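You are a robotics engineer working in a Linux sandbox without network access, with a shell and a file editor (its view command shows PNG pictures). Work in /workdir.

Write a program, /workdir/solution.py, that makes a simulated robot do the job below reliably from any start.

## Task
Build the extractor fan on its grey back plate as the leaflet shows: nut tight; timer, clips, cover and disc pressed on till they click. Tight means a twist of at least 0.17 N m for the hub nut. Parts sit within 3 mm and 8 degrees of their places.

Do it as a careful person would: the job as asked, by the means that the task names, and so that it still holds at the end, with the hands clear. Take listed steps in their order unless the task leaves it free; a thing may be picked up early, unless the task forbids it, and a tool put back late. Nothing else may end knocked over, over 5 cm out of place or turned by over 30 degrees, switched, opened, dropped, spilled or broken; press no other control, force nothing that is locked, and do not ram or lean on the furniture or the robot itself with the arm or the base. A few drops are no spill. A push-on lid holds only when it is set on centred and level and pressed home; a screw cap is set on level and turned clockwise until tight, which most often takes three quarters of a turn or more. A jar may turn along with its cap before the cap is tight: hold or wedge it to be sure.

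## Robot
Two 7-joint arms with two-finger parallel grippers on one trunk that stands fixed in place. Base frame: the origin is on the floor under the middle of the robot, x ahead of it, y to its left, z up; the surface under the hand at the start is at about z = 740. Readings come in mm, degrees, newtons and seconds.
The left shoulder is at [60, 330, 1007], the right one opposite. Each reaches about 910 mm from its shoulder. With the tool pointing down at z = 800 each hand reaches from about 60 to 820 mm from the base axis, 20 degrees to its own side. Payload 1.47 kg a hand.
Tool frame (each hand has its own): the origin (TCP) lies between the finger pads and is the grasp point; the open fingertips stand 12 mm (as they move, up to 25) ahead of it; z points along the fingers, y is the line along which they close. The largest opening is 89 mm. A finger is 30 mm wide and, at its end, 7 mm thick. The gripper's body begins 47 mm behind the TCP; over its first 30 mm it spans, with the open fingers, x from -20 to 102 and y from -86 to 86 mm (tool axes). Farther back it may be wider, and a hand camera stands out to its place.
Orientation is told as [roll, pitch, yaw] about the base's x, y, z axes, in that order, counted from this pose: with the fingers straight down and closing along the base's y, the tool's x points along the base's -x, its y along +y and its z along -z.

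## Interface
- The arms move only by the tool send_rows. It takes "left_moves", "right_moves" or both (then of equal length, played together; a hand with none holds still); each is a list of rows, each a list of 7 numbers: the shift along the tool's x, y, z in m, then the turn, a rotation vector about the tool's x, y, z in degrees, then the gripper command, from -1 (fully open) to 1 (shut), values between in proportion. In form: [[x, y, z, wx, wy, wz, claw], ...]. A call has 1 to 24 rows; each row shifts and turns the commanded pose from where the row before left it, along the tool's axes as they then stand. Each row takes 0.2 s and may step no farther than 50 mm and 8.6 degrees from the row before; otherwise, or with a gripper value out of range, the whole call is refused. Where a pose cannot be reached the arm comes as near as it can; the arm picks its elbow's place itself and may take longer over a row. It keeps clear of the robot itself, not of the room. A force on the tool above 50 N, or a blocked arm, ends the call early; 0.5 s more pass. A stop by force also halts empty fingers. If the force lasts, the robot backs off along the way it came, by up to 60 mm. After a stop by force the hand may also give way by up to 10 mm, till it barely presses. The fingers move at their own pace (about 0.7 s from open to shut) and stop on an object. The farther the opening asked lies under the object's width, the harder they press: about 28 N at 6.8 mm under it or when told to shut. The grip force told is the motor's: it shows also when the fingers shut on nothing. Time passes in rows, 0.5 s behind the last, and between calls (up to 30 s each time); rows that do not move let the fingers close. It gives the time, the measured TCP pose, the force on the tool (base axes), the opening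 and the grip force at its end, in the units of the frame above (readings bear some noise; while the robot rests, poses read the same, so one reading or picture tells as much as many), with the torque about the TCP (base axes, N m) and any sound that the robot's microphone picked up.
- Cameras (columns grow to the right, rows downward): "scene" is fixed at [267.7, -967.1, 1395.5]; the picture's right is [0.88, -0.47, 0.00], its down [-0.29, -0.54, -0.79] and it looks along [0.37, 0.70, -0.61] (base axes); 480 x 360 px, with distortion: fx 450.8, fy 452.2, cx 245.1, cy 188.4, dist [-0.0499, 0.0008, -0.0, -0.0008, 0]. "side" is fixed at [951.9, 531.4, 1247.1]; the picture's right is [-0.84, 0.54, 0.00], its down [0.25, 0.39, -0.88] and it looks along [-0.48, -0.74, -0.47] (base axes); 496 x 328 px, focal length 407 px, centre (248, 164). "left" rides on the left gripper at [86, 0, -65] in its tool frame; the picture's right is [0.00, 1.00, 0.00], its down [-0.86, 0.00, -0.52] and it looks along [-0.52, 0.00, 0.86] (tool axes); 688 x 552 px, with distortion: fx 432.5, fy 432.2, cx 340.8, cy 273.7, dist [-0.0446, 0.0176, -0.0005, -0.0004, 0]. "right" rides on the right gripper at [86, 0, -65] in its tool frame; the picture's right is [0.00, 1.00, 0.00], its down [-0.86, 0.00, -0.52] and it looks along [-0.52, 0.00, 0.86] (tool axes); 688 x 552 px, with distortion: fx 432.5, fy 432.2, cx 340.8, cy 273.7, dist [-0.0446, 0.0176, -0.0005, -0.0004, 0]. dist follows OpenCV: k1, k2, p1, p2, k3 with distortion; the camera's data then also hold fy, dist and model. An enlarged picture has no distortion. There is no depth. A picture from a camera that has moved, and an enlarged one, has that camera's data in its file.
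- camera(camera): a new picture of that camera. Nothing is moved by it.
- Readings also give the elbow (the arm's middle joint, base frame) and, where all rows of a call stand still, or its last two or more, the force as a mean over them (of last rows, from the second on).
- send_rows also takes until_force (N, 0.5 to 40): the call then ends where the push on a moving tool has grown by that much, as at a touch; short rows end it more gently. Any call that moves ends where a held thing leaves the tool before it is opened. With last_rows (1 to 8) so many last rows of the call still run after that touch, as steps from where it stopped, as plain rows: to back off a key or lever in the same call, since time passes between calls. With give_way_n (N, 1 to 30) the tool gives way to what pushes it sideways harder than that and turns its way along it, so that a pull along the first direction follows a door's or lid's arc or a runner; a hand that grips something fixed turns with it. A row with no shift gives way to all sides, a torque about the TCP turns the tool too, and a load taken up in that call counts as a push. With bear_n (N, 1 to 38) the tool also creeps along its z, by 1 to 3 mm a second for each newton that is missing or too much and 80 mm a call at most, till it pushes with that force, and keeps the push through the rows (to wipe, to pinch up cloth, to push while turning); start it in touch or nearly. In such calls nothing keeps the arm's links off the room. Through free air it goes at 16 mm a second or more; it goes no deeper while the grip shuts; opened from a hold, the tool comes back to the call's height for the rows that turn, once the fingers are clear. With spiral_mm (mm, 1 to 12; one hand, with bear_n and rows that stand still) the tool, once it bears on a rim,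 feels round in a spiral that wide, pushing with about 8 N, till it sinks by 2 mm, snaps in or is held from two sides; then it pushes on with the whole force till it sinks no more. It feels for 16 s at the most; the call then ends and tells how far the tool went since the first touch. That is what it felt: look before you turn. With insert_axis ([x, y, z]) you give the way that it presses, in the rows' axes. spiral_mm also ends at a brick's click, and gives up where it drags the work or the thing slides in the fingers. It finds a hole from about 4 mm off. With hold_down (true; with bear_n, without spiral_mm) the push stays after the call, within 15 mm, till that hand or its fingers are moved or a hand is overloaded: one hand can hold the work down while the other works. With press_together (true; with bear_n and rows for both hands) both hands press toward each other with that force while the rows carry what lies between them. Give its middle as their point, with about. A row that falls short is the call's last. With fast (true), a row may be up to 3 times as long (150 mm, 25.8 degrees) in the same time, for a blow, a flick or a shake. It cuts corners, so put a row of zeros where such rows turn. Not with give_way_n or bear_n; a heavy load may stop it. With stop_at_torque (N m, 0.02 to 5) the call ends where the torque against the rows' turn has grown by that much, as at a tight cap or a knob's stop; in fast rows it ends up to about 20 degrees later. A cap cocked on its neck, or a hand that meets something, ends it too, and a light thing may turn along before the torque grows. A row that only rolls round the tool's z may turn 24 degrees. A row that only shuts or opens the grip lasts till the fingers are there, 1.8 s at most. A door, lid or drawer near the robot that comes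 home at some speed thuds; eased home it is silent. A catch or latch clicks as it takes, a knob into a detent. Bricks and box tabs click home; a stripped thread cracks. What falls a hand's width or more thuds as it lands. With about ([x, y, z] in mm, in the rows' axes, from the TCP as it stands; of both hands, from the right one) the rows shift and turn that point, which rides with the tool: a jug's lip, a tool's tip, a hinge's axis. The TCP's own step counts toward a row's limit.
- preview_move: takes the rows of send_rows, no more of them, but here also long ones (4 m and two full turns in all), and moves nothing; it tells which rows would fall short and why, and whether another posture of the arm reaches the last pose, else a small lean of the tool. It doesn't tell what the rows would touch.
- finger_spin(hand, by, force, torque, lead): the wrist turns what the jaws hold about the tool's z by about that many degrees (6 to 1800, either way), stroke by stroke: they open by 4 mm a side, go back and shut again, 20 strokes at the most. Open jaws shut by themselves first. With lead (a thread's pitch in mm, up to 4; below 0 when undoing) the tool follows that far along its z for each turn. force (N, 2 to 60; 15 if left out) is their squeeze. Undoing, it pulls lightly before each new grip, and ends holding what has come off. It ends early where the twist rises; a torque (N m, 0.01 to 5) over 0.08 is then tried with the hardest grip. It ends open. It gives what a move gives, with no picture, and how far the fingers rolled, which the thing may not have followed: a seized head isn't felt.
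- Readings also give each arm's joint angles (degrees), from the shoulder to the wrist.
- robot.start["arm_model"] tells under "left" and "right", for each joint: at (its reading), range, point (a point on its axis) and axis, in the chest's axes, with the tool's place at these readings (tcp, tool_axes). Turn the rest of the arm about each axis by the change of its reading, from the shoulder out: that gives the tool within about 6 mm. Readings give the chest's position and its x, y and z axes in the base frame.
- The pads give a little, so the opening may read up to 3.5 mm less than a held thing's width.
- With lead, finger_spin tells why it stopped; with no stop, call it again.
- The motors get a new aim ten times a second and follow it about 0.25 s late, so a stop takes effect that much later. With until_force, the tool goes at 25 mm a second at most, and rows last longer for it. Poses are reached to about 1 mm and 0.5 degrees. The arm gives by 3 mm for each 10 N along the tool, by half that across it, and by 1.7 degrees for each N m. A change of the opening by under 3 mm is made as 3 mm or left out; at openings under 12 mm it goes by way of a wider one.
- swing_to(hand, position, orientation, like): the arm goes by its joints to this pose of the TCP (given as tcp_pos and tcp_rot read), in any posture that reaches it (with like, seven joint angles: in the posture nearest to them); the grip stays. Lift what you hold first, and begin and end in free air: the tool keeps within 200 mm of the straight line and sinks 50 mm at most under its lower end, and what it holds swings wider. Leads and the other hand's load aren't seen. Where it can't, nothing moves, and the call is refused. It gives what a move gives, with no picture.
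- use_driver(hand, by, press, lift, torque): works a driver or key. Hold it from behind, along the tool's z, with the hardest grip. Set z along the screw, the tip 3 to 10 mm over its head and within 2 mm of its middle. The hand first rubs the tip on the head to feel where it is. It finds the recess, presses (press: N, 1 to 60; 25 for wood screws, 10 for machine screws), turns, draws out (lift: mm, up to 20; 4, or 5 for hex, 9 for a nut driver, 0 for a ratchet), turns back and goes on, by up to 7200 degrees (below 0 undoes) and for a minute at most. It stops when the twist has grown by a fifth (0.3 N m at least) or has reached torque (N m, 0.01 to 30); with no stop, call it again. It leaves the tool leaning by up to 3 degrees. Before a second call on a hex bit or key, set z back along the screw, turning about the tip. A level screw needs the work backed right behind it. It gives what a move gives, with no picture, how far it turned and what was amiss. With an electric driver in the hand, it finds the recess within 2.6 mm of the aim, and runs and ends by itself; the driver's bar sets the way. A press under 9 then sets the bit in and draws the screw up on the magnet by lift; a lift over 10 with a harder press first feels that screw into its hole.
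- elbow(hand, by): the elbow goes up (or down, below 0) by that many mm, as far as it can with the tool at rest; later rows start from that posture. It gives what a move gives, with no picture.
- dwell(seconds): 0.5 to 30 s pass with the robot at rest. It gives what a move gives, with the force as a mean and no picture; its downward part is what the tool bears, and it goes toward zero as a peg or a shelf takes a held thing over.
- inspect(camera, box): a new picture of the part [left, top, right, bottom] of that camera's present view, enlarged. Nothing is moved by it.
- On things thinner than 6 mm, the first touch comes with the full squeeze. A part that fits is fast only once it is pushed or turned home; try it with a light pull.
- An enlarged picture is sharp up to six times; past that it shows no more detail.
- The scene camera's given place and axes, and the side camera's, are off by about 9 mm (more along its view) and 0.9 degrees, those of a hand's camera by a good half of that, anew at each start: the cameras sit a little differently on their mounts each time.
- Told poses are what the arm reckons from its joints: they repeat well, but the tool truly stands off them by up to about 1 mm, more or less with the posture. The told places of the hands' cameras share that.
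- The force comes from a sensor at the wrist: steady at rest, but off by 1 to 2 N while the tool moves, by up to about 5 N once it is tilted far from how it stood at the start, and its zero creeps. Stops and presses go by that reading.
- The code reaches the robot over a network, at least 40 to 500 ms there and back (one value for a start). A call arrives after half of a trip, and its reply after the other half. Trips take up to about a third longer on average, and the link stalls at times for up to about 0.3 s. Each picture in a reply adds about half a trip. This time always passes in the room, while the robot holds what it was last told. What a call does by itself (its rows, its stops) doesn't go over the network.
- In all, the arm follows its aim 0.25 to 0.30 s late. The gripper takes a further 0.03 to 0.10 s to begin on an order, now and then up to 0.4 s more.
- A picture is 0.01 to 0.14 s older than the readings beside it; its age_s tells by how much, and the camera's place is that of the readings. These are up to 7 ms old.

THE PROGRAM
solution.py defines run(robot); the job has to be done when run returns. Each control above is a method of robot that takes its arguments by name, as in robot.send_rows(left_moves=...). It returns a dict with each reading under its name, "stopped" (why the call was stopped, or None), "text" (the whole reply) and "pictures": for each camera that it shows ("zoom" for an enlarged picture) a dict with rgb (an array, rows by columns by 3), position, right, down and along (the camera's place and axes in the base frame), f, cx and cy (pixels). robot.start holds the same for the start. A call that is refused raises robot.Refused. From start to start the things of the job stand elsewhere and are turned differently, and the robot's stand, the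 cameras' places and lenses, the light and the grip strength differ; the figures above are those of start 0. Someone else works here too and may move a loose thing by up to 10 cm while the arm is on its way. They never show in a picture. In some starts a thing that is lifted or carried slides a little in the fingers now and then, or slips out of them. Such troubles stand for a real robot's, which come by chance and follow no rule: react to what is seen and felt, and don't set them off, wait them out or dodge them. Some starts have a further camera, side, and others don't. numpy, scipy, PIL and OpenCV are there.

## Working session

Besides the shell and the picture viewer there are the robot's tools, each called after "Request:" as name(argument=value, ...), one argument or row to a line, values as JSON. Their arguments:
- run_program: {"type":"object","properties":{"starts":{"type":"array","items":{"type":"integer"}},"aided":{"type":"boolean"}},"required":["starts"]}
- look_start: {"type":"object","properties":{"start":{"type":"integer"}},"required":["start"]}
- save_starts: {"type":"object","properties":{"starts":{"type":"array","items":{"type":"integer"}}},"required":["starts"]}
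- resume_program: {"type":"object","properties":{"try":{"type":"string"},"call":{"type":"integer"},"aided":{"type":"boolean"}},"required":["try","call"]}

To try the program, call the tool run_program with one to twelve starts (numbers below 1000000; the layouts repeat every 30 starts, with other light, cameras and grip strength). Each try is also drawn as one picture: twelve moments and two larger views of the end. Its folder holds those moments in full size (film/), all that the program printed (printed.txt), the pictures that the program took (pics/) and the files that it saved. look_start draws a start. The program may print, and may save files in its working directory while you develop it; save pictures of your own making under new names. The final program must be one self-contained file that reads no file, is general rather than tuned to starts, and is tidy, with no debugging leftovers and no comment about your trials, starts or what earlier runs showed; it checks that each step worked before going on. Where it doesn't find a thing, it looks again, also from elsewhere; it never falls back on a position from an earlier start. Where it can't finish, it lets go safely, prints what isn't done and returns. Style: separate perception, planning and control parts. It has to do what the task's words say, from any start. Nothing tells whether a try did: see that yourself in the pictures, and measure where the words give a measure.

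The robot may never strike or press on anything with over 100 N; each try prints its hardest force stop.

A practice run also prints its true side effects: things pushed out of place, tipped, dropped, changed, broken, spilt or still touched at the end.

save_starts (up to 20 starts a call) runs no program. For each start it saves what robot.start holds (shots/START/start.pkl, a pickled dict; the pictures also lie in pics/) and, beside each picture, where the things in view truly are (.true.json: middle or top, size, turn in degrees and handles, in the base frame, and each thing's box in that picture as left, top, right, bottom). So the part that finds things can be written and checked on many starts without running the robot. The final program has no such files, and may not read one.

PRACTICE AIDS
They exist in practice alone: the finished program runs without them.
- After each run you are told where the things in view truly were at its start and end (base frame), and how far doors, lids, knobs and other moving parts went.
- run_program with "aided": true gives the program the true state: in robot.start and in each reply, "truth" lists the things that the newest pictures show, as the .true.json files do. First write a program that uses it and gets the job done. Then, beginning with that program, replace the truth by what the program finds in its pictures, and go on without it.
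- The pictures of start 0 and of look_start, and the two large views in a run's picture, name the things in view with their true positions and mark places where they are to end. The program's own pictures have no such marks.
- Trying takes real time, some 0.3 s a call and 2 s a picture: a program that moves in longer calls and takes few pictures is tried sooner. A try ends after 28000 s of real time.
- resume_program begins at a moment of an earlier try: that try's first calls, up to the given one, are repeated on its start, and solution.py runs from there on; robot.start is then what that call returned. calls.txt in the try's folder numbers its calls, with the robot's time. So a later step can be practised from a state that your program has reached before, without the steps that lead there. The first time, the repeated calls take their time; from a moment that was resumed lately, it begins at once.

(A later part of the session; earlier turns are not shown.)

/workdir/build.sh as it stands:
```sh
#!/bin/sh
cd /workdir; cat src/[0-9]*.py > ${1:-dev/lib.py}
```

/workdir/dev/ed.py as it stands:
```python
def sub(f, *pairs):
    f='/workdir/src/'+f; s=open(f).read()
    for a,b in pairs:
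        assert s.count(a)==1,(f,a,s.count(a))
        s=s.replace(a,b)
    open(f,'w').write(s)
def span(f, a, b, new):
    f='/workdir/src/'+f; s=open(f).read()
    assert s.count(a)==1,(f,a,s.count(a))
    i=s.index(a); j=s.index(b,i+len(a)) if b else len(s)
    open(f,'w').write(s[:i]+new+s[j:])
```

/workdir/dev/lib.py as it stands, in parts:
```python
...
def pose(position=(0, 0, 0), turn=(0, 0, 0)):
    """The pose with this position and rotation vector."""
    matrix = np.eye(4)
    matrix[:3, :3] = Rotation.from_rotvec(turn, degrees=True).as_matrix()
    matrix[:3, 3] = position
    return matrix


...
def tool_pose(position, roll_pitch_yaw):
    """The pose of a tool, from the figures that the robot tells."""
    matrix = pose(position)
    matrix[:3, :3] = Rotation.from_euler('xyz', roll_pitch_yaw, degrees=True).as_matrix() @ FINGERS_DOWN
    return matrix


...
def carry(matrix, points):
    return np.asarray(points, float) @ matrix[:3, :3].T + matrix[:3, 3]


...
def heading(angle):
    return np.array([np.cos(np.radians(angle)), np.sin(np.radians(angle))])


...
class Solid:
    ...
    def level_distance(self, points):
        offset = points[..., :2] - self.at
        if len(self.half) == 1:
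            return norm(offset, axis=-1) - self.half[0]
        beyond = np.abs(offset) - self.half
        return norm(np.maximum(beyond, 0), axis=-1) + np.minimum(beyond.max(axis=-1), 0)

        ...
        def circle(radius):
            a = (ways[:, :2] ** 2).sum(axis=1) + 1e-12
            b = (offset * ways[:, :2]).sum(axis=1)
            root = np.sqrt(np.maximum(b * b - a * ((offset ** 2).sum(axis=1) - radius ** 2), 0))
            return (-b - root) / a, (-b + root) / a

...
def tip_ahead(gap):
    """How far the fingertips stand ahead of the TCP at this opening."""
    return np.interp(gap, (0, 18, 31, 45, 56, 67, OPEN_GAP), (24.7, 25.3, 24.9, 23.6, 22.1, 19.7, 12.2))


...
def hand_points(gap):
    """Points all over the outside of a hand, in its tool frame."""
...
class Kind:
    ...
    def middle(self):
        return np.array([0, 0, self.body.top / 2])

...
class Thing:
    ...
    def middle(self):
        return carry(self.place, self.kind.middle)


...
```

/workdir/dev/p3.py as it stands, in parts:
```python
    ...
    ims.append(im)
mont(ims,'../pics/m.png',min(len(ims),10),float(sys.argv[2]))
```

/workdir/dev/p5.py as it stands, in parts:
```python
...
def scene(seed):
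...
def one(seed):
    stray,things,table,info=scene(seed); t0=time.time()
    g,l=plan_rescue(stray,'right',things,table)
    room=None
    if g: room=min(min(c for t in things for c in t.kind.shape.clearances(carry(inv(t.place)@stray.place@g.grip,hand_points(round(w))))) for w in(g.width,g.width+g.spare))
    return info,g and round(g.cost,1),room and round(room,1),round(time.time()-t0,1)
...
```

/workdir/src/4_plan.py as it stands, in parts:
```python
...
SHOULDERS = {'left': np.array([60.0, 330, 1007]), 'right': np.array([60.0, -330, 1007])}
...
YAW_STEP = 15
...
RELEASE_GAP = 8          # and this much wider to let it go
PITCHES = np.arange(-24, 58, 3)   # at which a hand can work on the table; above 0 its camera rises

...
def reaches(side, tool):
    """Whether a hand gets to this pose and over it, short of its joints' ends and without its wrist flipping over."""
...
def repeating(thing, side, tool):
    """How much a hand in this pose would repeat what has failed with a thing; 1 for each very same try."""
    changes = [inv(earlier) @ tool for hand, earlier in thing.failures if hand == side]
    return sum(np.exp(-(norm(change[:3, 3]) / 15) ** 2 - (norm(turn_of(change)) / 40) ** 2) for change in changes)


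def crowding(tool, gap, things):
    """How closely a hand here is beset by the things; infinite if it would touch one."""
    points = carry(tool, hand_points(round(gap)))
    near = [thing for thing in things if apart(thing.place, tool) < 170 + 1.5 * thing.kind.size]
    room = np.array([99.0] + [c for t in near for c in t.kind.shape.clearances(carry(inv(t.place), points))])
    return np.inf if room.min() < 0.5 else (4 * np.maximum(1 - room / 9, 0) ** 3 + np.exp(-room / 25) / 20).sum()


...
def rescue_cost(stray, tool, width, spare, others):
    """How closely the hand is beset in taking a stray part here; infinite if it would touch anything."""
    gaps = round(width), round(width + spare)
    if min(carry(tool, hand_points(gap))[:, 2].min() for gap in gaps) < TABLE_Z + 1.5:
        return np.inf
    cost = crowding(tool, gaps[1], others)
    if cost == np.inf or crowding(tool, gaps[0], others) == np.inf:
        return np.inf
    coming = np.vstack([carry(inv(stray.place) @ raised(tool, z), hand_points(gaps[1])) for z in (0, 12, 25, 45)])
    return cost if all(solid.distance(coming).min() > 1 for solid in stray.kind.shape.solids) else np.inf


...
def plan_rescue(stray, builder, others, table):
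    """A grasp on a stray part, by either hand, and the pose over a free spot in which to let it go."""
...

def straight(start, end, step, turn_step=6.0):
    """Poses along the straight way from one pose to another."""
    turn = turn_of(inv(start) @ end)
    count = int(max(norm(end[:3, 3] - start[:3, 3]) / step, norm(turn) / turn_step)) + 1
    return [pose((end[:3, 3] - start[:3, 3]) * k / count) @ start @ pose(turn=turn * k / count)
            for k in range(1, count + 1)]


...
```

```bash
cd /workdir && ls runs | tail -3 && cat runs/052_start20*/printed.txt | head; cat dev/p5.py; cat dev/wt.py
```

```text
051_start8
052_start200
052_start201
# random resting poses of small parts on and by the plate: is there a rescue?
from p2 import *
def scene(seed):
    rng=np.random.default_rng(seed); i=rng.integers(30); n=rng.choice([3,4,5,7,8,9,0,11]); kind=STEPS[n].kind
    table=Table.__new__(Table); table.inset=table.inset_of((R[i][0]>0).astype(np.uint8)); things=[Thing(K[a],p.copy()) for a,p in R[i][1]]
    work=next(t for t in things if t.kind is PLATE)
    for s in STEPS[:n+1]: things.remove(next(t for t in things if t.kind is s.kind))
    work.kind=assembly(STEPS[:n]); r,h=kind.body.half[0],kind.body.top
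    while True:
        mode=rng.choice(['up','lie','lie','down'] if kind is not CAPACITOR else ['lie']); xy=rng.uniform(-1,1,2)*(125,110); z=4 if (abs(xy)<(100,85)).all() else 0
        tilt={'up':0,'lie':90,'down':180}[mode]
        place=work.place@upright(*xy,z+(r if mode=='lie' else h/2),rng.uniform(0,360))@pose(turn=(tilt,0,0))@pose(-kind.middle); place[2,3]+=740-work.place[2,3]
        pts=np.vstack([carry(place,kind.shape.hull),carry(place,kind.middle)])
        local=carry(inv(work.place),pts)
        if distance_to(things,pts).min()>-0.9 and all(s.level_distance(local[-1])>r or s.top<5 for s in work.kind.shape.solids if not s.bore or s.bore<20 or n>2): return Thing(kind,place),things,table,(seed,int(i),int(n),kind.name,str(mode),xy.round())
def one(seed):
    stray,things,table,info=scene(seed); t0=time.time()
    g,l=plan_rescue(stray,'right',things,table)
    room=None
    if g: room=min(min(c for t in things for c in t.kind.shape.clearances(carry(inv(t.place)@stray.place@g.grip,hand_points(round(w))))) for w in(g.width,g.width+g.spare))
    return info,g and round(g.cost,1),room and round(room,1),round(time.time()-t0,1)
if __name__=='__main__':
    with Pool(2) as p: X=p.map(one,range(120))
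    for x in X:
        if not x[1] or x[2]<1.5: print(*x[0],*x[1:])
    print(sum(not x[1] for x in X),sum(bool(x[1]) and x[2]<1.5 for x in X),len(X),np.mean([x[3] for x in X]))
import glob,re,numpy as np
from collections import defaultdict
num=lambda l:[float(x) for x in re.findall(r'-?\d+\.?\d*',l)]
D=defaultdict(list)
for f in sorted(glob.glob('/workdir/runs/0[45]*/log.txt')):
    L=open(f).read().split('\n'); k=None
    for i,l in enumerate(L):
        if l.startswith('====='): k=l.split()[1]
        if l.startswith('at grasp') and L[i+1].startswith('   .') and L[i+2].startswith('   .'):
            a,b,c=num(L[i-1]),num(L[i+1]),num(L[i+2])
            if 20<c[3]-b[3]<30: D[k].append((c[9]-a[9],c[9]-b[9],f[14:-8]))
for k,v in D.items():
    A=np.array([x[:2] for x in v]); print(k,len(v),'vs open',np.percentile(A[:,0],[0,5,50,95,100]).round(1),'vs shut',np.percentile(A[:,1],[0,5,50,95,100]).round(1),sorted(v)[:2])
```

```bash
cd /workdir && sed -n 1,570p src/3_percept.py
```

```text
# ======================================================================================
# Perception
# ======================================================================================

NOMINAL_MOUNT = pose((86.4, 0, -64.8), (0, -31.13, 0)) @ pose(turn=(0, 0, 90))
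LEAST_SCORE = 0.3


class View:
    """A hand camera's picture, freed of distortion, and the pose that it was taken from."""

    def __init__(self, picture, tool, gap, mount, faint=3.5):
        self.rgb, self.tool, self.gap, self.camera = picture['rgb'], tool, gap, tool @ mount
        self.faint = faint     # edges of a lesser slope count for little
        self.focal, self.centre = picture['f'], np.array([picture['cx'], picture['cy']])
        self.size = self.rgb.shape[1::-1]
        if picture.get('dist') is not None:
            lens = np.array([[self.focal, 0, self.centre[0]], [0, picture['fy'], self.centre[1]], [0, 0, 1]])
            ideal = lens.copy()
            ideal[1, 1] = self.focal
            maps = cv2.initUndistortRectifyMap(lens, np.array(picture['dist'], float), None, ideal,
                                               self.size, cv2.CV_32FC1)
            self.rgb = cv2.remap(self.rgb, *maps, cv2.INTER_CUBIC, borderMode=cv2.BORDER_REPLICATE)
        self.tone = cv2.GaussianBlur(16 * np.sqrt(self.rgb.astype(np.float32) + 4), (0, 0), 0.9)

    @cached_property
    def hues(self):
        """The hue and the brightness of each pixel."""
        red, green, blue = np.moveaxis(2 * np.log(self.tone[..., :3] / 16), 2, 0)
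        return np.dstack([red - green, blue - green, green])

    @cached_property
    def wood(self):
        usual = np.array([0.26, -0.43, 4.7])
        woody = self.hues[(abs(self.hues - usual) < (0.16, 0.15, 0.9)).all(axis=2)]
        return np.median(woody, axis=0) if len(woody) > 5000 else usual

    @cached_property
    def tints(self):
        """The hues, counted from that of the table's wood."""
        return (self.hues - self.wood).astype(np.float32)

    @cached_property
    def field(self):
        return edge_field(self.tone, self.faint, 1.2)

    @cached_property
    def unmasked(self):
        """1 where the picture shows the room, 0 where it shows the fingers."""
        mask = np.ones(self.size[::-1], np.float32)
        for box in finger_solids(self.gap).solids:
            corners = list(itertools.product(*((box.at[k] - box.half[k], box.at[k] + box.half[k]) for k in (0, 1)),
                                             (box.bottom, box.top)))
            hull = cv2.convexHull(self.project(carry(self.tool, corners))[0].astype(np.int32))
            cv2.fillConvexPoly(mask, hull, 0)
        return cv2.erode(mask, np.ones((7, 7)), borderValue=0)

    def reduced(self, point, grain, colour):
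        """The same view with pixels at least this large at a point, and with a colour's outline brought out."""
        scale = min(1.0, self.project(point)[1] / self.focal / grain)
        rgb, stain = (cv2.resize(image, None, fx=scale, fy=scale, interpolation=cv2.INTER_AREA)
                      for image in (self.rgb, colour_map(self, colour)))
        cx, cy = (self.centre + 0.5) * scale - 0.5
        view = View({'rgb': rgb, 'f': self.focal * scale, 'cx': cx, 'cy': cy}, self.tool, self.gap,
                    inv(self.tool) @ self.camera, 6.0)
        view.wood, view.tone = self.wood, np.dstack([view.tone, 50 * cv2.GaussianBlur(stain, (0, 0), 0.9)])
        return view

    def plane_map(self, corner, z, step):
        """The homography from a level plane, in steps from a corner, to the picture."""
        plane = np.array([[step, 0, corner[0]], [0, step, corner[1]], [0, 0, z], [0, 0, 1]])
        lens = np.array([[self.focal, 0, self.centre[0]], [0, self.focal, self.centre[1]], [0, 0, 1]])
        return lens @ (inv(self.camera) @ plane)[:3]

    def project(self, points):
        """The pixels and depths of points in the base frame."""
        local = carry(inv(self.camera), points)
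        depths = np.maximum(local[..., 2], 1.0)
        return local[..., :2] / depths[..., None] * self.focal + self.centre, depths

    def shows(self, pixels, margin=4):
        return ((pixels > margin) & (pixels < np.subtract(self.size, margin + 1))).all(axis=-1)

    def hidden(self, points, others):
        """Which points lie behind the fingers or behind one of the other things."""
        hidden = np.zeros(len(points), bool)
        for shape, place in [(finger_solids(self.gap), self.tool)] + [(o.kind.shape, o.place) for o in others]:
            back = inv(place)
            hidden |= shape.hides(carry(back, points), carry(back, self.camera[:3, 3]))
        return hidden

    def edges(self, shape, place, others=None):
        """The visible edge points of a shape: base frame, pixel, normal in the picture, depth."""
        eye = carry(inv(place), self.camera[:3, 3])
        local, tangents = shape.edges_from(eye)
        points = carry(place, local)
        pixels, depths = self.project(points)
        ways = self.project(carry(place, local + 0.1 * tangents))[0] - pixels
        lengths = norm(ways, axis=1)
        keep = self.shows(pixels) & (lengths > 0.025 * self.focal / depths) & ~shape.hides(local, eye)
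        if others is not None:
            keep &= ~self.hidden(points, others)
        normals = ways[keep, ::-1] * (-1, 1) / lengths[keep, None]
        return points[keep], pixels[keep], normals, depths[keep]

    def nearest_edges(self, pixels, normals, reach):
        """Along each normal, the offset (pixels) and strength of the likeliest edge within reach."""
        steps = np.arange(-reach - 2, reach + 3, dtype=np.float32)
        lines = pixels[:, None] + normals[:, None] * steps[None, :, None]
        along = (normals[:, ::-1] * (-1, 1))[:, None]
        profiles = sum(sample(self.tone, lines + k * along) for k in (-1.2, 0, 1.2)) / 3
        slopes = norm(profiles[:, 2:] - profiles[:, :-2], axis=2) / 2
        before, middle, after, steps = slopes[:, :-2], slopes[:, 1:-1], slopes[:, 2:], steps[2:-2]
        peaks = np.where((middle >= after) & (middle > before), middle, 0)
        best = np.arange(len(pixels)), np.argmax(np.sqrt(peaks) * np.exp(-1.5 * (steps / reach) ** 2), axis=1)
        fine = 0.5 * (before - after)[best] / np.minimum((before - 2 * middle + after)[best], -1e-6)
        return steps[best[1]] + np.clip(fine, -1, 1), peaks[best]


def sample(image, pixels):
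    pixels = pixels.astype(np.float32)
    return cv2.remap(image, pixels[..., 0], pixels[..., 1], cv2.INTER_LINEAR, borderMode=cv2.BORDER_REPLICATE)


def fit_edges(shape, place, views, spread, reaches, others=None, pivot=(0, 0, 0)):
    """Moves a shape till its edges lie on those in the views. Gives the pose and its support (0 to 1).

    spread says how far the pose may be off, along and about its own axes through the pivot;
    reaches are the distances (mm) over which edges are sought, round by round.
    """
    spread = np.array(spread, float)
    free = spread > 0
    start, shift, support = place @ pose(pivot), np.zeros(6), 0.0
    for reach in reaches:
        rows, misses, weights, grains = [], [], [], []
        frame = start @ pose(shift[:3], shift[3:])
        for view in views:
            points, pixels, normals, depths = view.edges(shape, frame @ inv(pose(pivot)), others)
            if not len(points):
                continue
            grain = depths / view.focal
            offsets, strengths = view.nearest_edges(pixels, normals, max(2, round(reach / np.median(grain))))
            slant = ((pixels - view.centre) * normals).sum(axis=1) / view.focal
            pushes = np.c_[normals, -slant] @ view.camera[:3, :3].T @ frame[:3, :3]
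            rows.append(np.c_[pushes, np.radians(np.cross(carry(inv(frame), points), pushes))][:, free])
            misses.append(offsets * grain)
            weights.append(strengths ** 2 / (strengths ** 2 + 2.5 ** 2))
            grains.append(grain)
        if sum(map(len, rows)) < 12:
            return place, 0.0
        rows, misses, weights, grains = map(np.concatenate, (rows, misses, weights, grains))
        scale, step = np.maximum(0.6 * grains, reach / 4), np.zeros(free.sum())
        for _ in range(8):
            trust = weights / (1 + ((misses - rows @ step) / scale) ** 2) / (2 * scale) ** 2
            step = np.linalg.solve(rows.T @ (rows * trust[:, None]) + np.diag(spread[free] ** -2),
                                   rows.T @ (trust * misses) - shift[free] / spread[free] ** 2)
        shift[free] += step
        support = np.mean(weights * np.exp(-((misses - rows @ step) / np.maximum(grains, 0.3)) ** 2))
    return start @ pose(shift[:3], shift[3:]) @ inv(pose(pivot)), support


def edge_field(tone, faint, blur):
    """The direction of the edges in a picture, as a vector of twice their angle; long where they are plain."""
    across, down = (cv2.Sobel(tone, cv2.CV_32F, *order, scale=1 / 8) for order in ((1, 0), (0, 1)))
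    xx, yy, xy = (across ** 2).sum(axis=2), (down ** 2).sum(axis=2), (across * down).sum(axis=2)
    return cv2.GaussianBlur(np.dstack([xx - yy, 2 * xy]) / (xx + yy + faint ** 2)[..., None], (0, 0), blur)


def doubled(normals):
    return np.c_[normals[:, 0] ** 2 - normals[:, 1] ** 2, 2 * normals[:, 0] * normals[:, 1]]


def sweep(shape, places, shifts, views, others=None):
    """Of these poses, each moved by each of the shifts, the one whose edges agree best with the views'.

    Gives it with its score, in which the edges of each direction count alike.
    """
    best, best_score = places[0], 0.0
    for place in places:
        scores = np.zeros(len(shifts))
        for view in views:
            points, _, normals, _ = view.edges(shape, place, others)
            shares = (normals @ inv(normals.T @ normals + np.eye(2)) * normals).sum(axis=1) / 2
            for first in range(0, len(shifts) if len(points) >= 12 else 0, 4000):
                pixels = view.project(points + shifts[first:first + 4000, None])[0]
                agreement = (sample(view.field, pixels) * doubled(normals)).sum(axis=2) * view.shows(pixels)
                scores[first:first + 4000] += agreement @ shares / len(views)
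        if scores.max() > best_score:
            best, best_score = pose(shifts[scores.argmax()]) @ place, scores.max()
    return best, best_score


def grid(*axes):
    """All combinations of offsets; each axis is given as (half range, step)."""
    return np.array(list(itertools.product(*(np.arange(-(half // step), half // step + 1) * step
                                             for half, step in axes))), float)


def find_mount(whole, enlarged):
    """How a camera truly sits on its hand, from the outline of the open fingers, and the support.

    The views come with the nominal mount.
    """
    fingers = finger_outline()
    shifts = grid((16, 1), (16, 1), (32, 2)) @ whole.camera[:3, :3].T
    whole.field = edge_field(whole.tone, 9, 2.5)
    place, _ = sweep(fingers, [whole.tool], shifts, [whole])
    place, _ = fit_edges(fingers, place, [whole], (3, 3, 3, 1, 1, 1), (2, 1.5, 1))
    place, support = fit_edges(fingers, place, enlarged, (3, 3, 3, 1, 1, 1), (0.8, 0.5, 0.3, 0.3))
    return inv(place) @ whole.camera, support


def likeness(tints, colour):
    """How well each tint matches a colour, from 0 to 1."""
    matt, glossy, (dark, bright) = map(np.float32, colour)
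    way = glossy - matt
    share = np.clip((tints[..., :2] - matt) @ way / max(way @ way, 1e-6), 0, 1)
    miss = (((tints[..., :2] - matt - share[..., None] * way) / np.float32((0.07, 0.11))) ** 2).sum(axis=-1)
    return np.exp(-miss - ((tints[..., 2] - np.clip(tints[..., 2], dark, bright)) / 0.15) ** 2)


@lru_cache(maxsize=24)
def colour_map(view, colour):
    return likeness(view.tints, colour)


def top_view(views, colour, z, region, step):
    """The edges and a colour in a level plane, as a mean over all views that show each spot."""
    corner, size = region[0], tuple(((np.subtract(region[1], region[0])) / step).astype(int) + 1)
    sums = np.zeros(size[::-1] + (4,), np.float32)
    for view in views:
        homography = view.plane_map(corner, z, step)
        columns, rows = np.meshgrid(*map(np.arange, size), sparse=True)
        depths = homography[2, 0] * columns + homography[2, 1] * rows + homography[2, 2]
        shrink = step * view.focal / max(view.camera[2, 3] - z, 50) / 1.3

        def lay(image):
            if shrink > 1.2:
                image = cv2.GaussianBlur(image, (0, 0), 0.45 * shrink)
            return cv2.warpPerspective(image, homography, size, flags=cv2.INTER_LINEAR | cv2.WARP_INVERSE_MAP)

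        seen = cv2.erode(lay(view.unmasked), np.ones((3, 3))) * ((depths > 20) & (depths < 750))
        if seen.any():
            layers = [edge_field(lay(view.tone), 4, 1.0), lay(colour_map(view, colour)), np.ones_like(seen)]
            sums += np.dstack(layers) * seen[..., None]
    return sums[..., :3] / np.maximum(sums[..., 3:], 1)


def face_template(kind, yaw, step):
    """What top_view is correlated with: the face's edges, and its colour against the rim round it."""
    rim = 4 + kind.size / 8
    reach = int((kind.size + 2 * rim + norm(kind.face.at)) / step) + 1
    spots = np.stack(np.meshgrid(*[np.arange(-reach, reach + 1) * step] * 2), axis=-1)
    turn = upright(0, 0, 0, yaw)[:2, :2]
    distances = kind.face.level_distance(spots @ turn)
    within, around = distances < 0, (distances > rim / 3) & (distances < 2 * rim)
    template = np.zeros(distances.shape + (3,), np.float32)
    template[..., 2] = within / within.sum() - 0.6 * around / around.sum()
    level = (abs(kind.shape.points[:, 2] - kind.face.top) < 5.5) & (kind.shape.tangents[:, 2] == 0)
    columns, rows = (np.round(kind.shape.points[level, :2] @ turn.T / step).astype(int) + reach).T
    np.add.at(template[..., :2], (rows, columns), -doubled(kind.shape.tangents[level, :2] @ turn.T) / level.sum())
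    return template


def proposals(views, kind, level, region, count):
    """The likeliest places in a region for things of a kind that stand upright at this level."""
    step = 2.5 if kind.size > 60 else 1.5 if kind.size > 14 else 1.0
    margin = 1.3 * kind.size
    region = np.add(region, [[-margin], [margin]])
    plane = top_view(views, kind.colour, level + kind.face.top, region, step)
    yaws = kind.yaws(np.degrees(2.2 * step / kind.size)) if len(kind.face.half) == 2 else [0.0]
    if kind is LEAFLET:
        yaws = np.arange(-120, -60, 1.5)
    scores, best_yaws = np.full(plane.shape[:2], -9.0), np.zeros(plane.shape[:2])
    for yaw in yaws:
        template = face_template(kind, yaw, step)
        score = sum(cv2.filter2D(plane[..., k], -1, template[..., k], borderType=cv2.BORDER_CONSTANT)
                    for k in range(3))
        best_yaws[score > scores] = yaw
        scores = np.maximum(scores, score)
    border = int(margin / step)
    scores = np.pad(scores[border:-border, border:-border], border, constant_values=-9)
    places = []
    while len(places) < count and scores.max() > 0.25:
< truncated lines 285-304 >
...e ground round a thing looks like the table's top."""
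    local = (kind.radius + 9) * heading(np.arange(0, 360, 10)).T
    local = np.c_[local, np.zeros(len(local))]
    points = carry(place, local)
    pixels = view.project(points)[0]
    pixels = pixels[view.shows(pixels) & ~view.hidden(points, others + [Thing(kind, place)])]
    return likeness(sample(view.tints, pixels[:, None]), WOOD).mean() if len(pixels) else 0.0


def examine(views, kind, place, others, span=5):
    """Fits a kind near a place. Its score tells how well edges and colour agree."""
    views = [view for view in views if face_colour(view, kind, place, others) is not None]
    if not views:
        return Thing(kind, place, 0.0)
    best = max(views, key=lambda view: len(view.edges(kind.shape, place, others)[0])
               / np.sqrt(norm(view.camera[:3, 3] - place[:3, 3])))
    if len(kind.face.half) == 1:
        turns = kind.yaws(4)
    else:
        turns = np.arange(-2, 3) * np.degrees(1.5 / kind.size)
        turns = np.r_[turns, turns + 180] if kind.name == PLATE.name else turns
    place, _ = sweep(kind.shape, [place @ upright(0, 0, 0, turn) for turn in turns],
                     grid((span, 1), (span, 1), (0, 1)), [best], others)
    place, support = fit_edges(kind.shape, place, views, (3, 3, 0.4, 0, 0, 3 if kind.period else 0),
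                               (2.5, 1.5, 1.0), others)
    colour = max(face_colour(view, kind, place, others) or 0.0 for view in views)
    ground = 1.0
    if kind.size < 60 and abs(place[2, 3] - TABLE_Z) < 2:
        ground = max(wood_around(view, kind, place, others) for view in views)
    return Thing(kind, place, support * min(1.0, colour / 0.55) * min(1.0, ground / 0.5))


def overlap(first, second):
    """Whether the middle of either thing lies within the other."""
    return any(min(a.kind.shape.clearances(carry(inv(a.place), b.place[:3, 3] + (0, 0, 1)))) < 0
               for a, b in ((first, second), (second, first)))


def find_things(views, wanted, region, known, level=TABLE_Z):
    """Finds the wanted things (kind: number) in a region, besides the known ones. Large things go first."""
    found = []
    for large in (True, False):
        others = known + found
        candidates = [examine(views, kind, place, others)
                      for kind, number in wanted.items() if (kind.size > 60) == large
                      for place in proposals(views, kind, level, region, number + 3)]
        for thing in sorted(candidates, key=lambda candidate: -candidate.score):
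            if (thing.score > LEAST_SCORE and sum(other.kind is thing.kind for other in found) < wanted[thing.kind]
                    and not any(overlap(thing, other) for other in known + found)):
                found.append(thing)
    return found


def refit(thing, views, others, span):
    """A known thing as new views show it, within a span of where it was."""
    kind = thing.kind
    turns = np.arange(-4, 5) * 1.5 / np.radians(max(kind.size, 40)) if kind.period else [0]
    place, _ = sweep(kind.shape, [thing.place @ upright(0, 0, 0, turn) for turn in turns],
                     grid((span, 0.6), (span, 0.6), (0, 1)), views[:1], others)
    place, support = fit_edges(kind.shape, place, views, (2, 2, 0.5, 0, 0, 2 if kind.period else 0),
                               (1.2, 0.8, 0.5, 0.4), others)
    return Thing(kind, place, support)


def refit_held(thing, views):
    """A thing in the fingers as new views show it. It may have slid down and turned between the pads.

    One camera hardly tells a small thing's slide from a shift along the pads, so only a plain slide counts.
    """
    kind = thing.kind
    turns = range(-14, 15) if kind.period else [0]
    slides = grid((0, 1), (0.7, 0.7), (5.5, 0.25)) @ views[0].tool[:3, :3].T - (0, 0, 3.5)
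    place, _ = sweep(kind.shape, [thing.place @ upright(0, 0, 0, turn) for turn in turns], slides, views[:1], [])
    slide, sight = thing.place[2, 3] - place[2, 3], thing.middle - views[0].camera[:3, 3]
    if slide < 1.6:
        place = pose(sight * slide / sight[2]) @ place
    spread = (1.5, 1.5, 0.8 if kind.size > 14 else 0, 0.5, 0.5, 1.5 if kind.period else 0)
    return Thing(kind, *fit_edges(kind.shape, place, views, spread, (1.2, 0.8, 0.5, 0.3, 0.3), [], kind.middle))


def distance_to(things, points, least=0.0):
    """How far the points are from the table and from the things, leaving out solids thinner than least."""
    distances = [points[..., 2] - TABLE_Z]
    for thing in things:
        local = carry(inv(thing.place), points)
        distances += [solid.distance(local) for solid in thing.kind.shape.solids if max(solid.half) > least]
    return np.min(distances, axis=0)


def supports(things):
    return [thing for thing in things if thing.kind is not LEAFLET]


def has_room(kind, middles, others):
    """Whether a part could come to rest with its middle at these points. A pin may pass through it."""
    core = 0.6 * min(*kind.body.half, kind.middle[2])
    return ((distance_to([] if kind.hollow else others, middles, 4.5) > core)
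            & (distance_to(supports(others), middles) < max(kind.bulk, 0.8 * kind.radius) + 3))


def rests(thing, others):
    """Whether a part in this pose touches the table or a thing, and is not sunk into either."""
    sunk = np.mean(distance_to(others, carry(thing.place, thing.kind.plain.points), 4.5) < -3)
    return (has_room(thing.kind, thing.middle, others) and sunk < 0.1
            and distance_to(supports(others), carry(thing.place, thing.kind.shape.hull)).min() < 6)


def coloured(view, kind, middles):
    """How much of a part's colour a view shows round each of these points."""
    shown = colour_map(view, kind.colour) * view.unmasked
    core = min(*kind.body.half, kind.middle[2]) * view.focal / (view.camera[2, 3] - TABLE_Z)
    pixels = view.project(middles)[0]
    blurred = cv2.GaussianBlur(shown, (0, 0), 0.6 * core)
    return blurred[tuple(np.clip(pixels, 0, np.subtract(view.size, 1)).astype(int).T[::-1])] * view.shows(pixels)


def likely_middles(views, kind, region, others):
    """Where the middle of a part might be in a region, as far as its colour and the other things tell."""
    step = kind.bulk / 5
    axes = [np.arange(low, high, step) for low, high in np.transpose(region)]
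    middles = np.stack(np.meshgrid(*axes, np.arange(TABLE_Z + 5, TABLE_Z + 140, 2 * step)), axis=-1).reshape(-1, 3)
    middles = middles[sum(coloured(view, kind, middles) > 0.3 for view in views) >= 2]
    return middles[has_room(kind, middles, others)]


def lying_poses(kind):
    """All the ways that a part's plain body can be turned, in coarse steps, with its middle at the origin."""
    yaws = kind.yaws(15) if len(kind.body.half) == 2 else [0]
    return [pose(turn=(*tilt * heading(way), 0)) @ upright(*-kind.middle, yaw) for tilt in range(0, 181, 15)
            for way in np.linspace(0, 360, int(23.9 * np.sin(np.radians(tilt))) + 1, endpoint=False) for yaw in yaws]


def lettered(views, kind, place):
    """How much ink the pictures show where a part's lettering would be."""
    ink, ways = 0.0, heading(np.arange(0, 360, 3)).T
    for view in views if kind.lettering else ():
        eye = carry(inv(place), view.camera[:3, 3]) - kind.middle
        facing = kind.body.half[0] * ways[ways @ eye[:2] > 0.25 * norm(eye)]
        if len(facing):
            points = [np.c_[facing, np.full(len(facing), z)] for z in np.linspace(*kind.lettering, 16)]
            brightness = sample(view.tints, view.project(carry(place, points))[0])[..., 2]
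            ink += np.maximum(np.minimum(brightness[0], brightness[-1]) - brightness - 0.1, 0).sum() / 20
    return ink


def countersunk(views, kind, place):
    """How plainly the pictures show the mouth of a part's bore where its foot would be; below 0 if it is missing."""
    steps, ways = [], np.c_[heading(np.arange(0, 360, 6)).T, np.zeros(60)]
    for view in views if kind.mouth else ():
        eye = carry(inv(place), view.camera[:3, 3])
        if eye[2] < -0.12 * norm(eye):
            rings = carry(place, np.multiply.outer((kind.mouth - 0.45, kind.mouth + 0.45), ways))
            within, without = sample(view.tints, view.project(rings)[0])[..., 2]
            steps.append(abs(within - without).mean() - 0.12)
    return 1.5 * np.median(steps) if steps else 0.0


def nearest_views(views, point):
    """The three views that show a point best."""
    showing = [view for view in views if view.shows(view.project(point)[0])]
    return sorted(showing, key=lambda view: view.project(point)[1] + norm(view.camera[:2, 3] - point[:2]))[:3]


def distinct(things, count):
    """The best few of these guesses at a part, leaving out those that are much like a better one."""
    kept = []
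    for thing in sorted(things, key=lambda thing: -thing.score):
        if len(kept) < count and not any(norm(thing.middle - other.middle) < thing.kind.bulk / 2
                                         and abs(thing.place[:3, 2] @ other.place[:3, 2]) > 0.9 for other in kept):
            kept.append(thing)
    return kept


def rough_guesses(views, kind, middles):
    """For each way that a part's plain body can be turned, the best of these middles, which lie close together."""
    centre = middles.mean(axis=0)
    coarse = [view.reduced(centre, kind.bulk / 11, kind.colour) for view in nearest_views(views, centre)]
    for turned in lying_poses(kind) if len(coarse) > 1 else ():
        lowest = middles[:, 2] + carry(turned, kind.plain.points)[:, 2].min()
        shifts = middles[lowest > TABLE_Z - kind.bulk / 4] - centre
        if len(shifts):
            yield Thing(kind, *sweep(kind.plain, [pose(centre) @ turned], shifts, coarse))


def plausibility(kind, place, views, others):
    """How well the views show a part's body: its colour, and its edges in their worst direction."""
    scores = []
    for view in views:
        shifted, _ = fit_edges(kind.plain, place, [view], (0.5, 0.5, 0.5, 0, 0, 0), (1.2, 0.8), others)
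        _, pixels, normals, _ = view.edges(kind.plain, shifted, others)
        if len(pixels) >= 20:
            offsets, strengths = view.nearest_edges(pixels, normals, 3)
            weights = strengths ** 2 / (strengths ** 2 + 3 ** 2) * np.exp(-(offsets / 1.5) ** 2)
            shares = np.linalg.eigvals(inv(normals.T @ normals + np.eye(2)) @ (normals.T * weights) @ normals).real
            within = pixels.mean(axis=0) + np.multiply.outer((0.4, 0.6, 0.8), pixels - pixels.mean(axis=0))
            scores.append(shares.min() * min(1.0, likeness(sample(view.tints, within), kind.colour).mean() / 0.5))
    return np.mean(scores) if len(scores) > 1 else 0.0


def fit_body(guess, views, others):
    """Fits a part's plain body from a rough guess."""
    kind, place, grain = guess.kind, guess.place, guess.kind.bulk / 11
    for size in (grain, grain / 2, grain / 3):
        some = [view.reduced(guess.middle, size, kind.colour) for view in nearest_views(views, guess.middle)]
        place, _ = fit_edges(kind.plain, place, some, (grain, grain, grain, 6, 6, 6 * (len(kind.body.half) - 1)),
                             np.array([3, 2, 2]) * size, others, kind.middle)
    return Thing(kind, place, plausibility(kind, place, some, others))


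def fit_whole(guess, views, others):
    """Fits a part from the pose of its plain body, telling its top from its foot."""
    kind, grain, fits = guess.kind, guess.kind.bulk / 11, []
    coarse, fine = ([view.reduced(guess.middle, size, kind.colour) for view in nearest_views(views, guess.middle)]
                    for size in (grain / 2, min(grain / 4, 0.6)))
    for start in (guess.place, guess.place @ pose(2 * kind.middle, (180, 0, 0))):
        turns = kind.yaws(5) if len(kind.body.half) == 1 else [0]
        start, _ = sweep(kind.shape, [start @ upright(0, 0, 0, turn) for turn in turns],
                         grid((0, 1), (0, 1), (2, 1)) @ start[:3, :3].T, coarse, others)
        fits.append(Thing(kind, *fit_edges(kind.shape, start, fine, (1.5, 1.5, 1.5, 3, 3, 3 if kind.period else 0),
                                           (max(grain / 2, 1.2), 1.0, 0.8, 0.5), others, kind.middle)))
    upward = 9 if kind is COVER else 0.02
    best = max(fits, key=lambda fit: (fit.score + upward * fit.place[2, 2] + lettered(fine, kind, fit.place)
                                      + countersunk(nearest_views(views, guess.middle), kind, fit.place)))
    return replace(best, score=(plausibility(kind, best.place, fine, others) + best.score) / 2)


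def find_stray(views, kind, region, others, hints=()):
    """The ways in which a part might stand, lean or lie in a region, the likeliest first."""
    middles, guesses = likely_middles(views, kind, region, others), []
    patches = (middles[:, :2] - region[0]) // (2.5 * kind.bulk)
    for patch in np.unique(patches, axis=0):
        guesses += distinct(rough_guesses(views, kind, middles[(patches == patch).all(axis=1)]), 10)
    bodies = [fit_body(guess, views, others) for guess in [*hints, *distinct(guesses, 60)]]
    bodies = [body for body in bodies if body.score > LEAST_SCORE and has_room(kind, body.middle, others)]
    fits = [fit_whole(body, views, others) for body in distinct(bodies, 6)]
    return distinct([fit for fit in fits if rests(fit, others)], 4)


class Table:
    """The table's top: how far each spot of it lies from its edge."""
    REGION = ((170, -780), (990, 560))
    STEP = 4

    def __init__(self, views):
        bare = top_view(views, WOOD, TABLE_Z, self.REGION, self.STEP)[..., 2]
        bare = cv2.morphologyEx((bare > 0.3).astype(np.uint8), cv2.MORPH_CLOSE, np.ones((11, 11)))
        self.inset = self.inset_of(bare)

    def inset_of(self, bare):
        bare = cv2.morphologyEx(bare, cv2.MORPH_OPEN, np.ones((7, 7)))
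        outlines, _ = cv2.findContours(bare, cv2.RETR_EXTERNAL, cv2.CHAIN_APPROX_SIMPLE)
        wide = [outline for outline in outlines if cv2.contourArea(outline) * self.STEP ** 2 > 200 ** 2]
        if wide:
            cv2.fillConvexPoly(bare, cv2.convexHull(np.vstack(wide)), 1)
        return self.STEP * cv2.distanceTransform(np.pad(bare, 1), cv2.DIST_L2, 5)[1:-1, 1:-1]

    def free_spots(self, kind, things):
        """Spots where a thing of this kind can stand, and by how much the edge and the things cramp each."""
        rows, columns = 5 * np.array(np.nonzero(self.inset[::5, ::5] > max(kind.radius + 15, 40)))
        spots = np.c_[np.c_[columns, rows] * self.STEP + self.REGION[0], np.full(len(rows), TABLE_Z)]
        gaps, cramps = np.full(len(spots), np.inf), np.maximum(75 - self.inset[rows, columns], 0)
        for thing in things:
            local = carry(inv(thing.place), spots)
            for solid in thing.kind.shape.solids:
                gap = solid.level_distance(local) - kind.radius
                gaps, cramps = np.minimum(gaps, gap), np.maximum(cramps, 35 + min(solid.top, 90) * 0.6 - gap)
        return spots[gaps > 10, :2], cramps[gaps > 10]
```

```bash
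cd /workdir && cp -r src src_052 && cat dev/ed.py && cat dev/p2.py | head -30 && python3 - <<'P'
import sys; sys.path.insert(0,'dev'); from ed import *
sub('4_plan.py',
('''def crowding(tool, gap, things):
    """How closely a hand here is beset by the things; infinite if it would touch one."""
''','''def crowding(tool, gap, things, least=0.5):
    """How closely a hand here is beset by the things; infinite if it has less than the least room."""
'''),
('return np.inf if room.min() < 0.5 else','return np.inf if room.min() < least else'),
('''    cost = crowding(tool, gaps[1], others)
    if cost == np.inf or crowding(tool, gaps[0], others) == np.inf:''','''    cost = crowding(tool, gaps[1], others, STRAY_ROOM)
    if cost == np.inf or crowding(tool, gaps[0], others, STRAY_ROOM) == np.inf:'''),
('''PITCHES = np.arange(''','''STRAY_ROOM = 1.5         # is left between the fingers and what stands round a stray part
PITCHES = np.arange('''),
('''def straight(start, end, step, turn_step=6.0):''','''def slides(stray, others, table):
    """The ways in which a stray part can be slid: the room that it then has, the way's yaw and its length."""
    hull = carry(stray.place, stray.kind.shape.hull)
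    lengths, bottom = np.arange(0, 65, 5), hull[:, 2].min()
    for yaw in range(0, 360, YAW_STEP):
        shifts = np.multiply.outer(lengths, (*heading(yaw), 0))
        rooms = np.full(len(lengths), 20.0)
        for other in others:
            local = carry(inv(other.place), hull + shifts[:, None])
            for solid in other.kind.shape.solids:
                if solid.top + other.place[2, 3] > bottom + 2.5:
                    rooms = np.minimum(rooms, solid.level_distance(local).min(axis=1))
        safe = table.inset_at(stray.middle + shifts) > min(table.inset_at(stray.middle), 80) - 5
        free = np.logical_and.accumulate(safe & (rooms > min(rooms[0], 0) - 0.7))
        if free[3]:
            best = 3 + np.argmax((rooms - lengths / 8)[free][3:])
            yield rooms[best], yaw, lengths[best]


def plan_nudge(stray, others, table):
    """A hand, and the poses between which its shut fingers push a stray part out of a tight spot."""
    hull, fingers, options = carry(stray.place, stray.kind.shape.hull), hand_points(0), []
    bottom, top = hull[:, 2].min(), hull[:, 2].max()
    for (room, yaw, length), roll, tips, aside in itertools.product(
            slides(stray, others, table), range(0, 360, 90), np.linspace(bottom + 3, top - 3, 4), (0, -5, 5)):
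        way = np.append(heading(yaw), 0)
        tool = tool_pose((*stray.middle[:2] + aside * heading(yaw + 90), tips + tip_ahead(0)), (0, 0, yaw + roll))
        front = carry(tool, fingers)
        start = pose(way * ((hull @ way).min() - (front[front[:, 2] < top + 1] @ way).max() - 2.5)) @ tool
        cost = (tips - bottom) / (top - bottom) * 3 + abs(aside) / 4 + (roll % 180 == 0) - room / 2
        options += [(cost + 9 * repeating(stray, side, start), side, start, pose(way * (length + 2.5)) @ start)
                    for side in SHOULDERS]
    for _, side, start, end in sorted(options, key=lambda option: option[0]):
        if reaches(side, start) and reaches(side, end) and all(crowding(tool, 0, others, STRAY_ROOM) < np.inf
                                                               for tool in [start] + straight(start, end, 8)):
            return side, start, end
    return None


def straight(start, end, step, turn_step=6.0):'''))
sub('3_percept.py',
('''    def free_spots(self, kind, things):''','''    def inset_at(self, points):
        cells = np.clip((points[..., :2] - self.REGION[0]) // self.STEP, 0, np.subtract(self.inset.shape[::-1], 1))
        return self.inset[tuple(cells.astype(int).T[::-1])]

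    def free_spots(self, kind, things):'''))
P
./build.sh && cat > dev/p6.py <<'P'
# nudges for random resting poses
from p5 import *
def two(seed):
    stray,things,table,info=scene(seed); out=[]
    for k in range(4):
        t0=time.time(); g,l=plan_rescue(stray,'right',things,table)
        if g: out.append('grasp'); break
        n=plan_nudge(stray,things,table)
        if not n: out.append('NONE'); break
        d=n[2][:3,3]-n[1][:3,3]; out.append(f'nudge {norm(d):.0f} tips {n[1][2,3]-24.7-740:.0f} {time.time()-t0:.1f}s')
        stray.failures.append((n[0],n[1])); stray.place=pose(d*(1-2.5/norm(d)))@stray.place
    return info,out
if __name__=='__main__':
    with Pool(2) as p: X=p.map(two,range(120))
    for x in X:
        if x[1]!=['grasp']: print(*x[0],x[1])
    print(sum(x[1][-1]!='grasp' for x in X))
P
cd dev && time python3 p6.py
```

```text
def sub(f, *pairs):
    f='/workdir/src/'+f; s=open(f).read()
    for a,b in pairs:
        assert s.count(a)==1,(f,a,s.count(a))
        s=s.replace(a,b)
    open(f,'w').write(s)
def span(f, a, b, new):
    f='/workdir/src/'+f; s=open(f).read()
    assert s.count(a)==1,(f,a,s.count(a))
    i=s.index(a); j=s.index(b,i+len(a)) if b else len(s)
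    open(f,'w').write(s[:i]+new+s[j:])
# offline planning over all layouts
from d5 import *
from multiprocessing import Pool
import time
R=pickle.load(open('layouts.pkl','rb'))
def sim(a):
    i,seed=a; rng=np.random.default_rng(seed*100+i); t0=time.time()
    table=Table.__new__(Table); table.room=table.inset=table.inset_of((R[i][0]>0).astype(np.uint8)); things=[Thing(K[n],p.copy()) for n,p in R[i][1]]
    work=next(t for t in things if t.kind is PLATE); side=min(SHOULDERS,key=lambda s:norm(work.place[:3,3]-SHOULDERS[s])); out=''; bad=0
    def shove(thing,most=100):
        for _ in range(200):
            p=pose((*(rng.uniform(20,most)*heading(rng.uniform(0,360))),0))@thing.place@upright(0,0,0,rng.uniform(-25,25))
            c,r=((p[:2,3]-Table.REGION[0])/4).round().astype(int)
            if not(0<=r<table.room.shape[0] and 0<=c<table.room.shape[1]) or table.room[r,c]<min(thing.kind.radius+10,60) and thing.kind.size<60: continue
            pts=carry(p,thing.kind.shape.soles)
            if all(min(s.level_distance(carry(inv(o.place),pts)).min() for s in o.kind.shape.solids)>10 for o in things if o is not thing): thing.place=p; return
    if seed:
        work.place=pose((*rng.uniform(-3,3,2),0))@work.place
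        for t in things:
            if t.kind in HOLDS: shove(t)
    for n,step in enumerate(STEPS):
        thing=min((t for t in things if t.kind is step.kind),key=lambda t:apart(t.place,work.place)); tag=''
        for _ in range(3):
            g=plan_grasp(side,thing,work.place@step.seat,things)
            if g: break
            f,spot=plan_fetch(thing,side,work.place@step.seat,things,table)
            if not f: break
            tag+=f.side[0]+('%d'%round(180-lean_of(f.grip)) if lean_of(f.grip)<179 else ''); thing.place=spot@upright(0,0,0,f.turn)
        if not g: tag+='FAIL%s'%thing.place[:2,3].round(); bad+=1
        if tag: out+=f' {step.kind.name[:4]}:{tag}'
2 25 5 mount up [ 79. -90.] ['nudge 47 tips 6 6.3s', 'nudge 18 tips 8 5.2s', 'grasp']
6 13 8 clip lie [-94. -99.] ['nudge 28 tips 9 2.6s', 'nudge 18 tips 9 2.7s', 'nudge 18 tips 9 4.4s', 'nudge 18 tips 6 6.6s']
12 18 5 mount down [-78. -71.] ['NONE']
17 22 0 capacitor lie [-71. -25.] ['nudge 63 tips 18 5.4s', 'grasp']
39 29 8 clip lie [42. 58.] ['nudge 27 tips 16 3.6s', 'grasp']
45 27 8 clip lie [43. 28.] ['nudge 18 tips 10 3.8s', 'grasp']
53 22 3 mount lie [-42.  95.] ['nudge 38 tips 10 3.2s', 'grasp']
56 11 9 clip lie [120.  49.] ['nudge 22 tips 9 3.3s', 'nudge 18 tips 9 2.7s', 'grasp']
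62 13 8 clip lie [-119.  -85.] ['nudge 18 tips 6 3.1s', 'nudge 18 tips 9 3.8s', 'nudge 18 tips 9 5.7s', 'NONE']
68 14 7 clip lie [43. 28.] ['nudge 18 tips 13 5.9s', 'nudge 18 tips 7 5.4s', 'nudge 18 tips 13 8.2s', 'nudge 18 tips 7 5.2s']
69 1 8 clip lie [79. 10.] ['nudge 63 tips 16 5.2s', 'grasp']
79 3 11 nut down [ 106. -102.] ['NONE']
84 19 9 clip lie [-19.  59.] ['nudge 38 tips 13 4.7s', 'grasp']
88 15 4 mount lie [-110.  -29.] ['nudge 17 tips 6 6.0s', 'grasp']
91 22 5 mount lie [ 18. -68.] ['nudge 22 tips 17 4.9s', 'grasp']
96 24 9 clip lie [-67.  69.] ['nudge 27 tips 16 4.0s', 'grasp']
5
real	5m16.996s
user	9m1.379s
sys	0m0.282s
```

```bash
cd /workdir && python3 - <<'P'
import sys; sys.path.insert(0,'dev'); from ed import *
span('4_plan.py','def slides(stray, others, table):','def plan_nudge','''def slides(stray, others, table):
    """The ways in which a stray part can be slid: how cramped it then is, the way's yaw and its length."""
    hull = carry(stray.place, stray.kind.shape.hull)
    lengths, bottom = np.arange(0, 85, 5), hull[:, 2].min()
    for yaw in range(0, 360, YAW_STEP):
        shifts = np.multiply.outer(lengths, (*heading(yaw), 0))
        gaps, cramps = np.full(len(lengths), np.inf), lengths / 50
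        for other in others:
            local = carry(inv(other.place), hull + shifts[:, None])
            for solid in other.kind.shape.solids:
                height = solid.top + other.place[2, 3] - bottom
                if height > 2.5:
                    gap = solid.level_distance(local).min(axis=1)
                    gaps, cramps = np.minimum(gaps, gap), cramps + 5 * np.exp(-(gap / (8 + height / 2)).clip(0))
        safe = table.inset_at(stray.middle + shifts) > min(table.inset_at(stray.middle), 80) - 5
        free = np.logical_and.accumulate(safe & (gaps > min(gaps[0], 0) - 0.7))
        if free[3]:
            best = 3 + cramps[free][3:].argmin()
            yield cramps[best], yaw, lengths[best]


''')
sub('4_plan.py',('for (room, yaw, length), roll','for (cramp, yaw, length), roll'),
('cost = (tips - bottom) / (top - bottom) * 3 + abs(aside) / 4 + (roll % 180 == 0) - room / 2','cost = cramp + (tips - bottom) / (top - bottom) * 2 + abs(aside) / 5 + (roll % 180 == 0)'))
P
./build.sh && cd dev && sed -i 's/X=p.map(two,range(120))/X=p.map(two,eval(sys.argv[1]),1)/' p6.py && time python3 p6.py "[2,6,12,17,39,45,53,56,62,68,69,79,84,88,91,96]"
```

```text
2 25 5 mount up [ 79. -90.] ['nudge 82 tips 6 5.1s', 'grasp']
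6 13 8 clip lie [-94. -99.] ['nudge 58 tips 9 2.5s', 'nudge 18 tips 6 6.0s', 'NONE']
12 18 5 mount down [-78. -71.] ['NONE']
17 22 0 capacitor lie [-71. -25.] ['nudge 82 tips 18 5.5s', 'grasp']
39 29 8 clip lie [42. 58.] ['nudge 17 tips 13 3.6s', 'nudge 82 tips 16 3.2s', 'grasp']
45 27 8 clip lie [43. 28.] ['nudge 28 tips 13 7.2s', 'grasp']
53 22 3 mount lie [-42.  95.] ['nudge 82 tips 6 1.8s', 'grasp']
56 11 9 clip lie [120.  49.] ['nudge 18 tips 9 5.2s', 'NONE']
62 13 8 clip lie [-119.  -85.] ['nudge 23 tips 9 4.3s', 'NONE']
68 14 7 clip lie [43. 28.] ['nudge 27 tips 13 6.9s', 'grasp']
69 1 8 clip lie [79. 10.] ['nudge 18 tips 16 5.5s', 'nudge 18 tips 16 5.4s', 'nudge 18 tips 16 5.4s', 'nudge 18 tips 16 4.9s']
79 3 11 nut down [ 106. -102.] ['NONE']
84 19 9 clip lie [-19.  59.] ['nudge 57 tips 7 4.0s', 'grasp']
88 15 4 mount lie [-110.  -29.] ['nudge 83 tips 6 4.3s', 'grasp']
91 22 5 mount lie [ 18. -68.] ['nudge 22 tips 17 4.2s', 'grasp']
96 24 9 clip lie [-67.  69.] ['nudge 18 tips 16 3.7s', 'grasp']
6
real	1m16.144s
user	2m23.400s
sys	0m0.217s
```

```bash
cd /workdir/dev && cat > p7.py <<'P'
from p6 import *
def draw(seed):
    stray,things,table,info=scene(seed); c=stray.middle[:2]; im=np.full((500,500,3),255,np.uint8); S=1.6
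    px=lambda p:(250-((p[...,:2]-c)*S)[...,::-1]).astype(int)
    for t in things:
        for q in carry(t.place,t.kind.shape.hull):
            cv2.circle(im,tuple(map(int,px(q))),1,(90,90,90),-1)
        if t.kind is LEAFLET:
            for s in t.kind.shape.solids[::3]:
                P=carry(t.place,[(s.at[0]+i*s.half[0],s.at[1]+j*s.half[1],0) for i,j in((1,1),(-1,1),(-1,-1),(1,-1))]); cv2.polylines(im,[px(P)],True,(200,120,0))
    for k in range(4):
        for q in carry(stray.place,stray.kind.shape.hull): cv2.circle(im,tuple(map(int,px(q))),1,(0,60*k,255),-1)
        g,l=plan_rescue(stray,'right',things,table)
        if g: break
        n=plan_nudge(stray,things,table)
        if not n: break
        d=n[2][:3,3]-n[1][:3,3]; cv2.arrowedLine(im,tuple(map(int,px(n[1][:3,3]))),tuple(map(int,px(n[2][:3,3]))),(0,160,0),1)
        stray.failures.append((n[0],n[1])); stray.place=pose(d*(1-2.5/norm(d)))@stray.place
    cv2.putText(im,f'{seed} {c.round()}',(5,20),0,0.6,(0,0,0)); return im
with Pool(2) as p: I=p.map(draw,eval(sys.argv[1]),1)
cv2.imwrite('../pics/m.png',np.vstack([np.hstack(I[:3]),np.hstack(I[3:6])]))
P
python3 p7.py "[6,56,62,69,79,12]"
```

```text
(no output)
```

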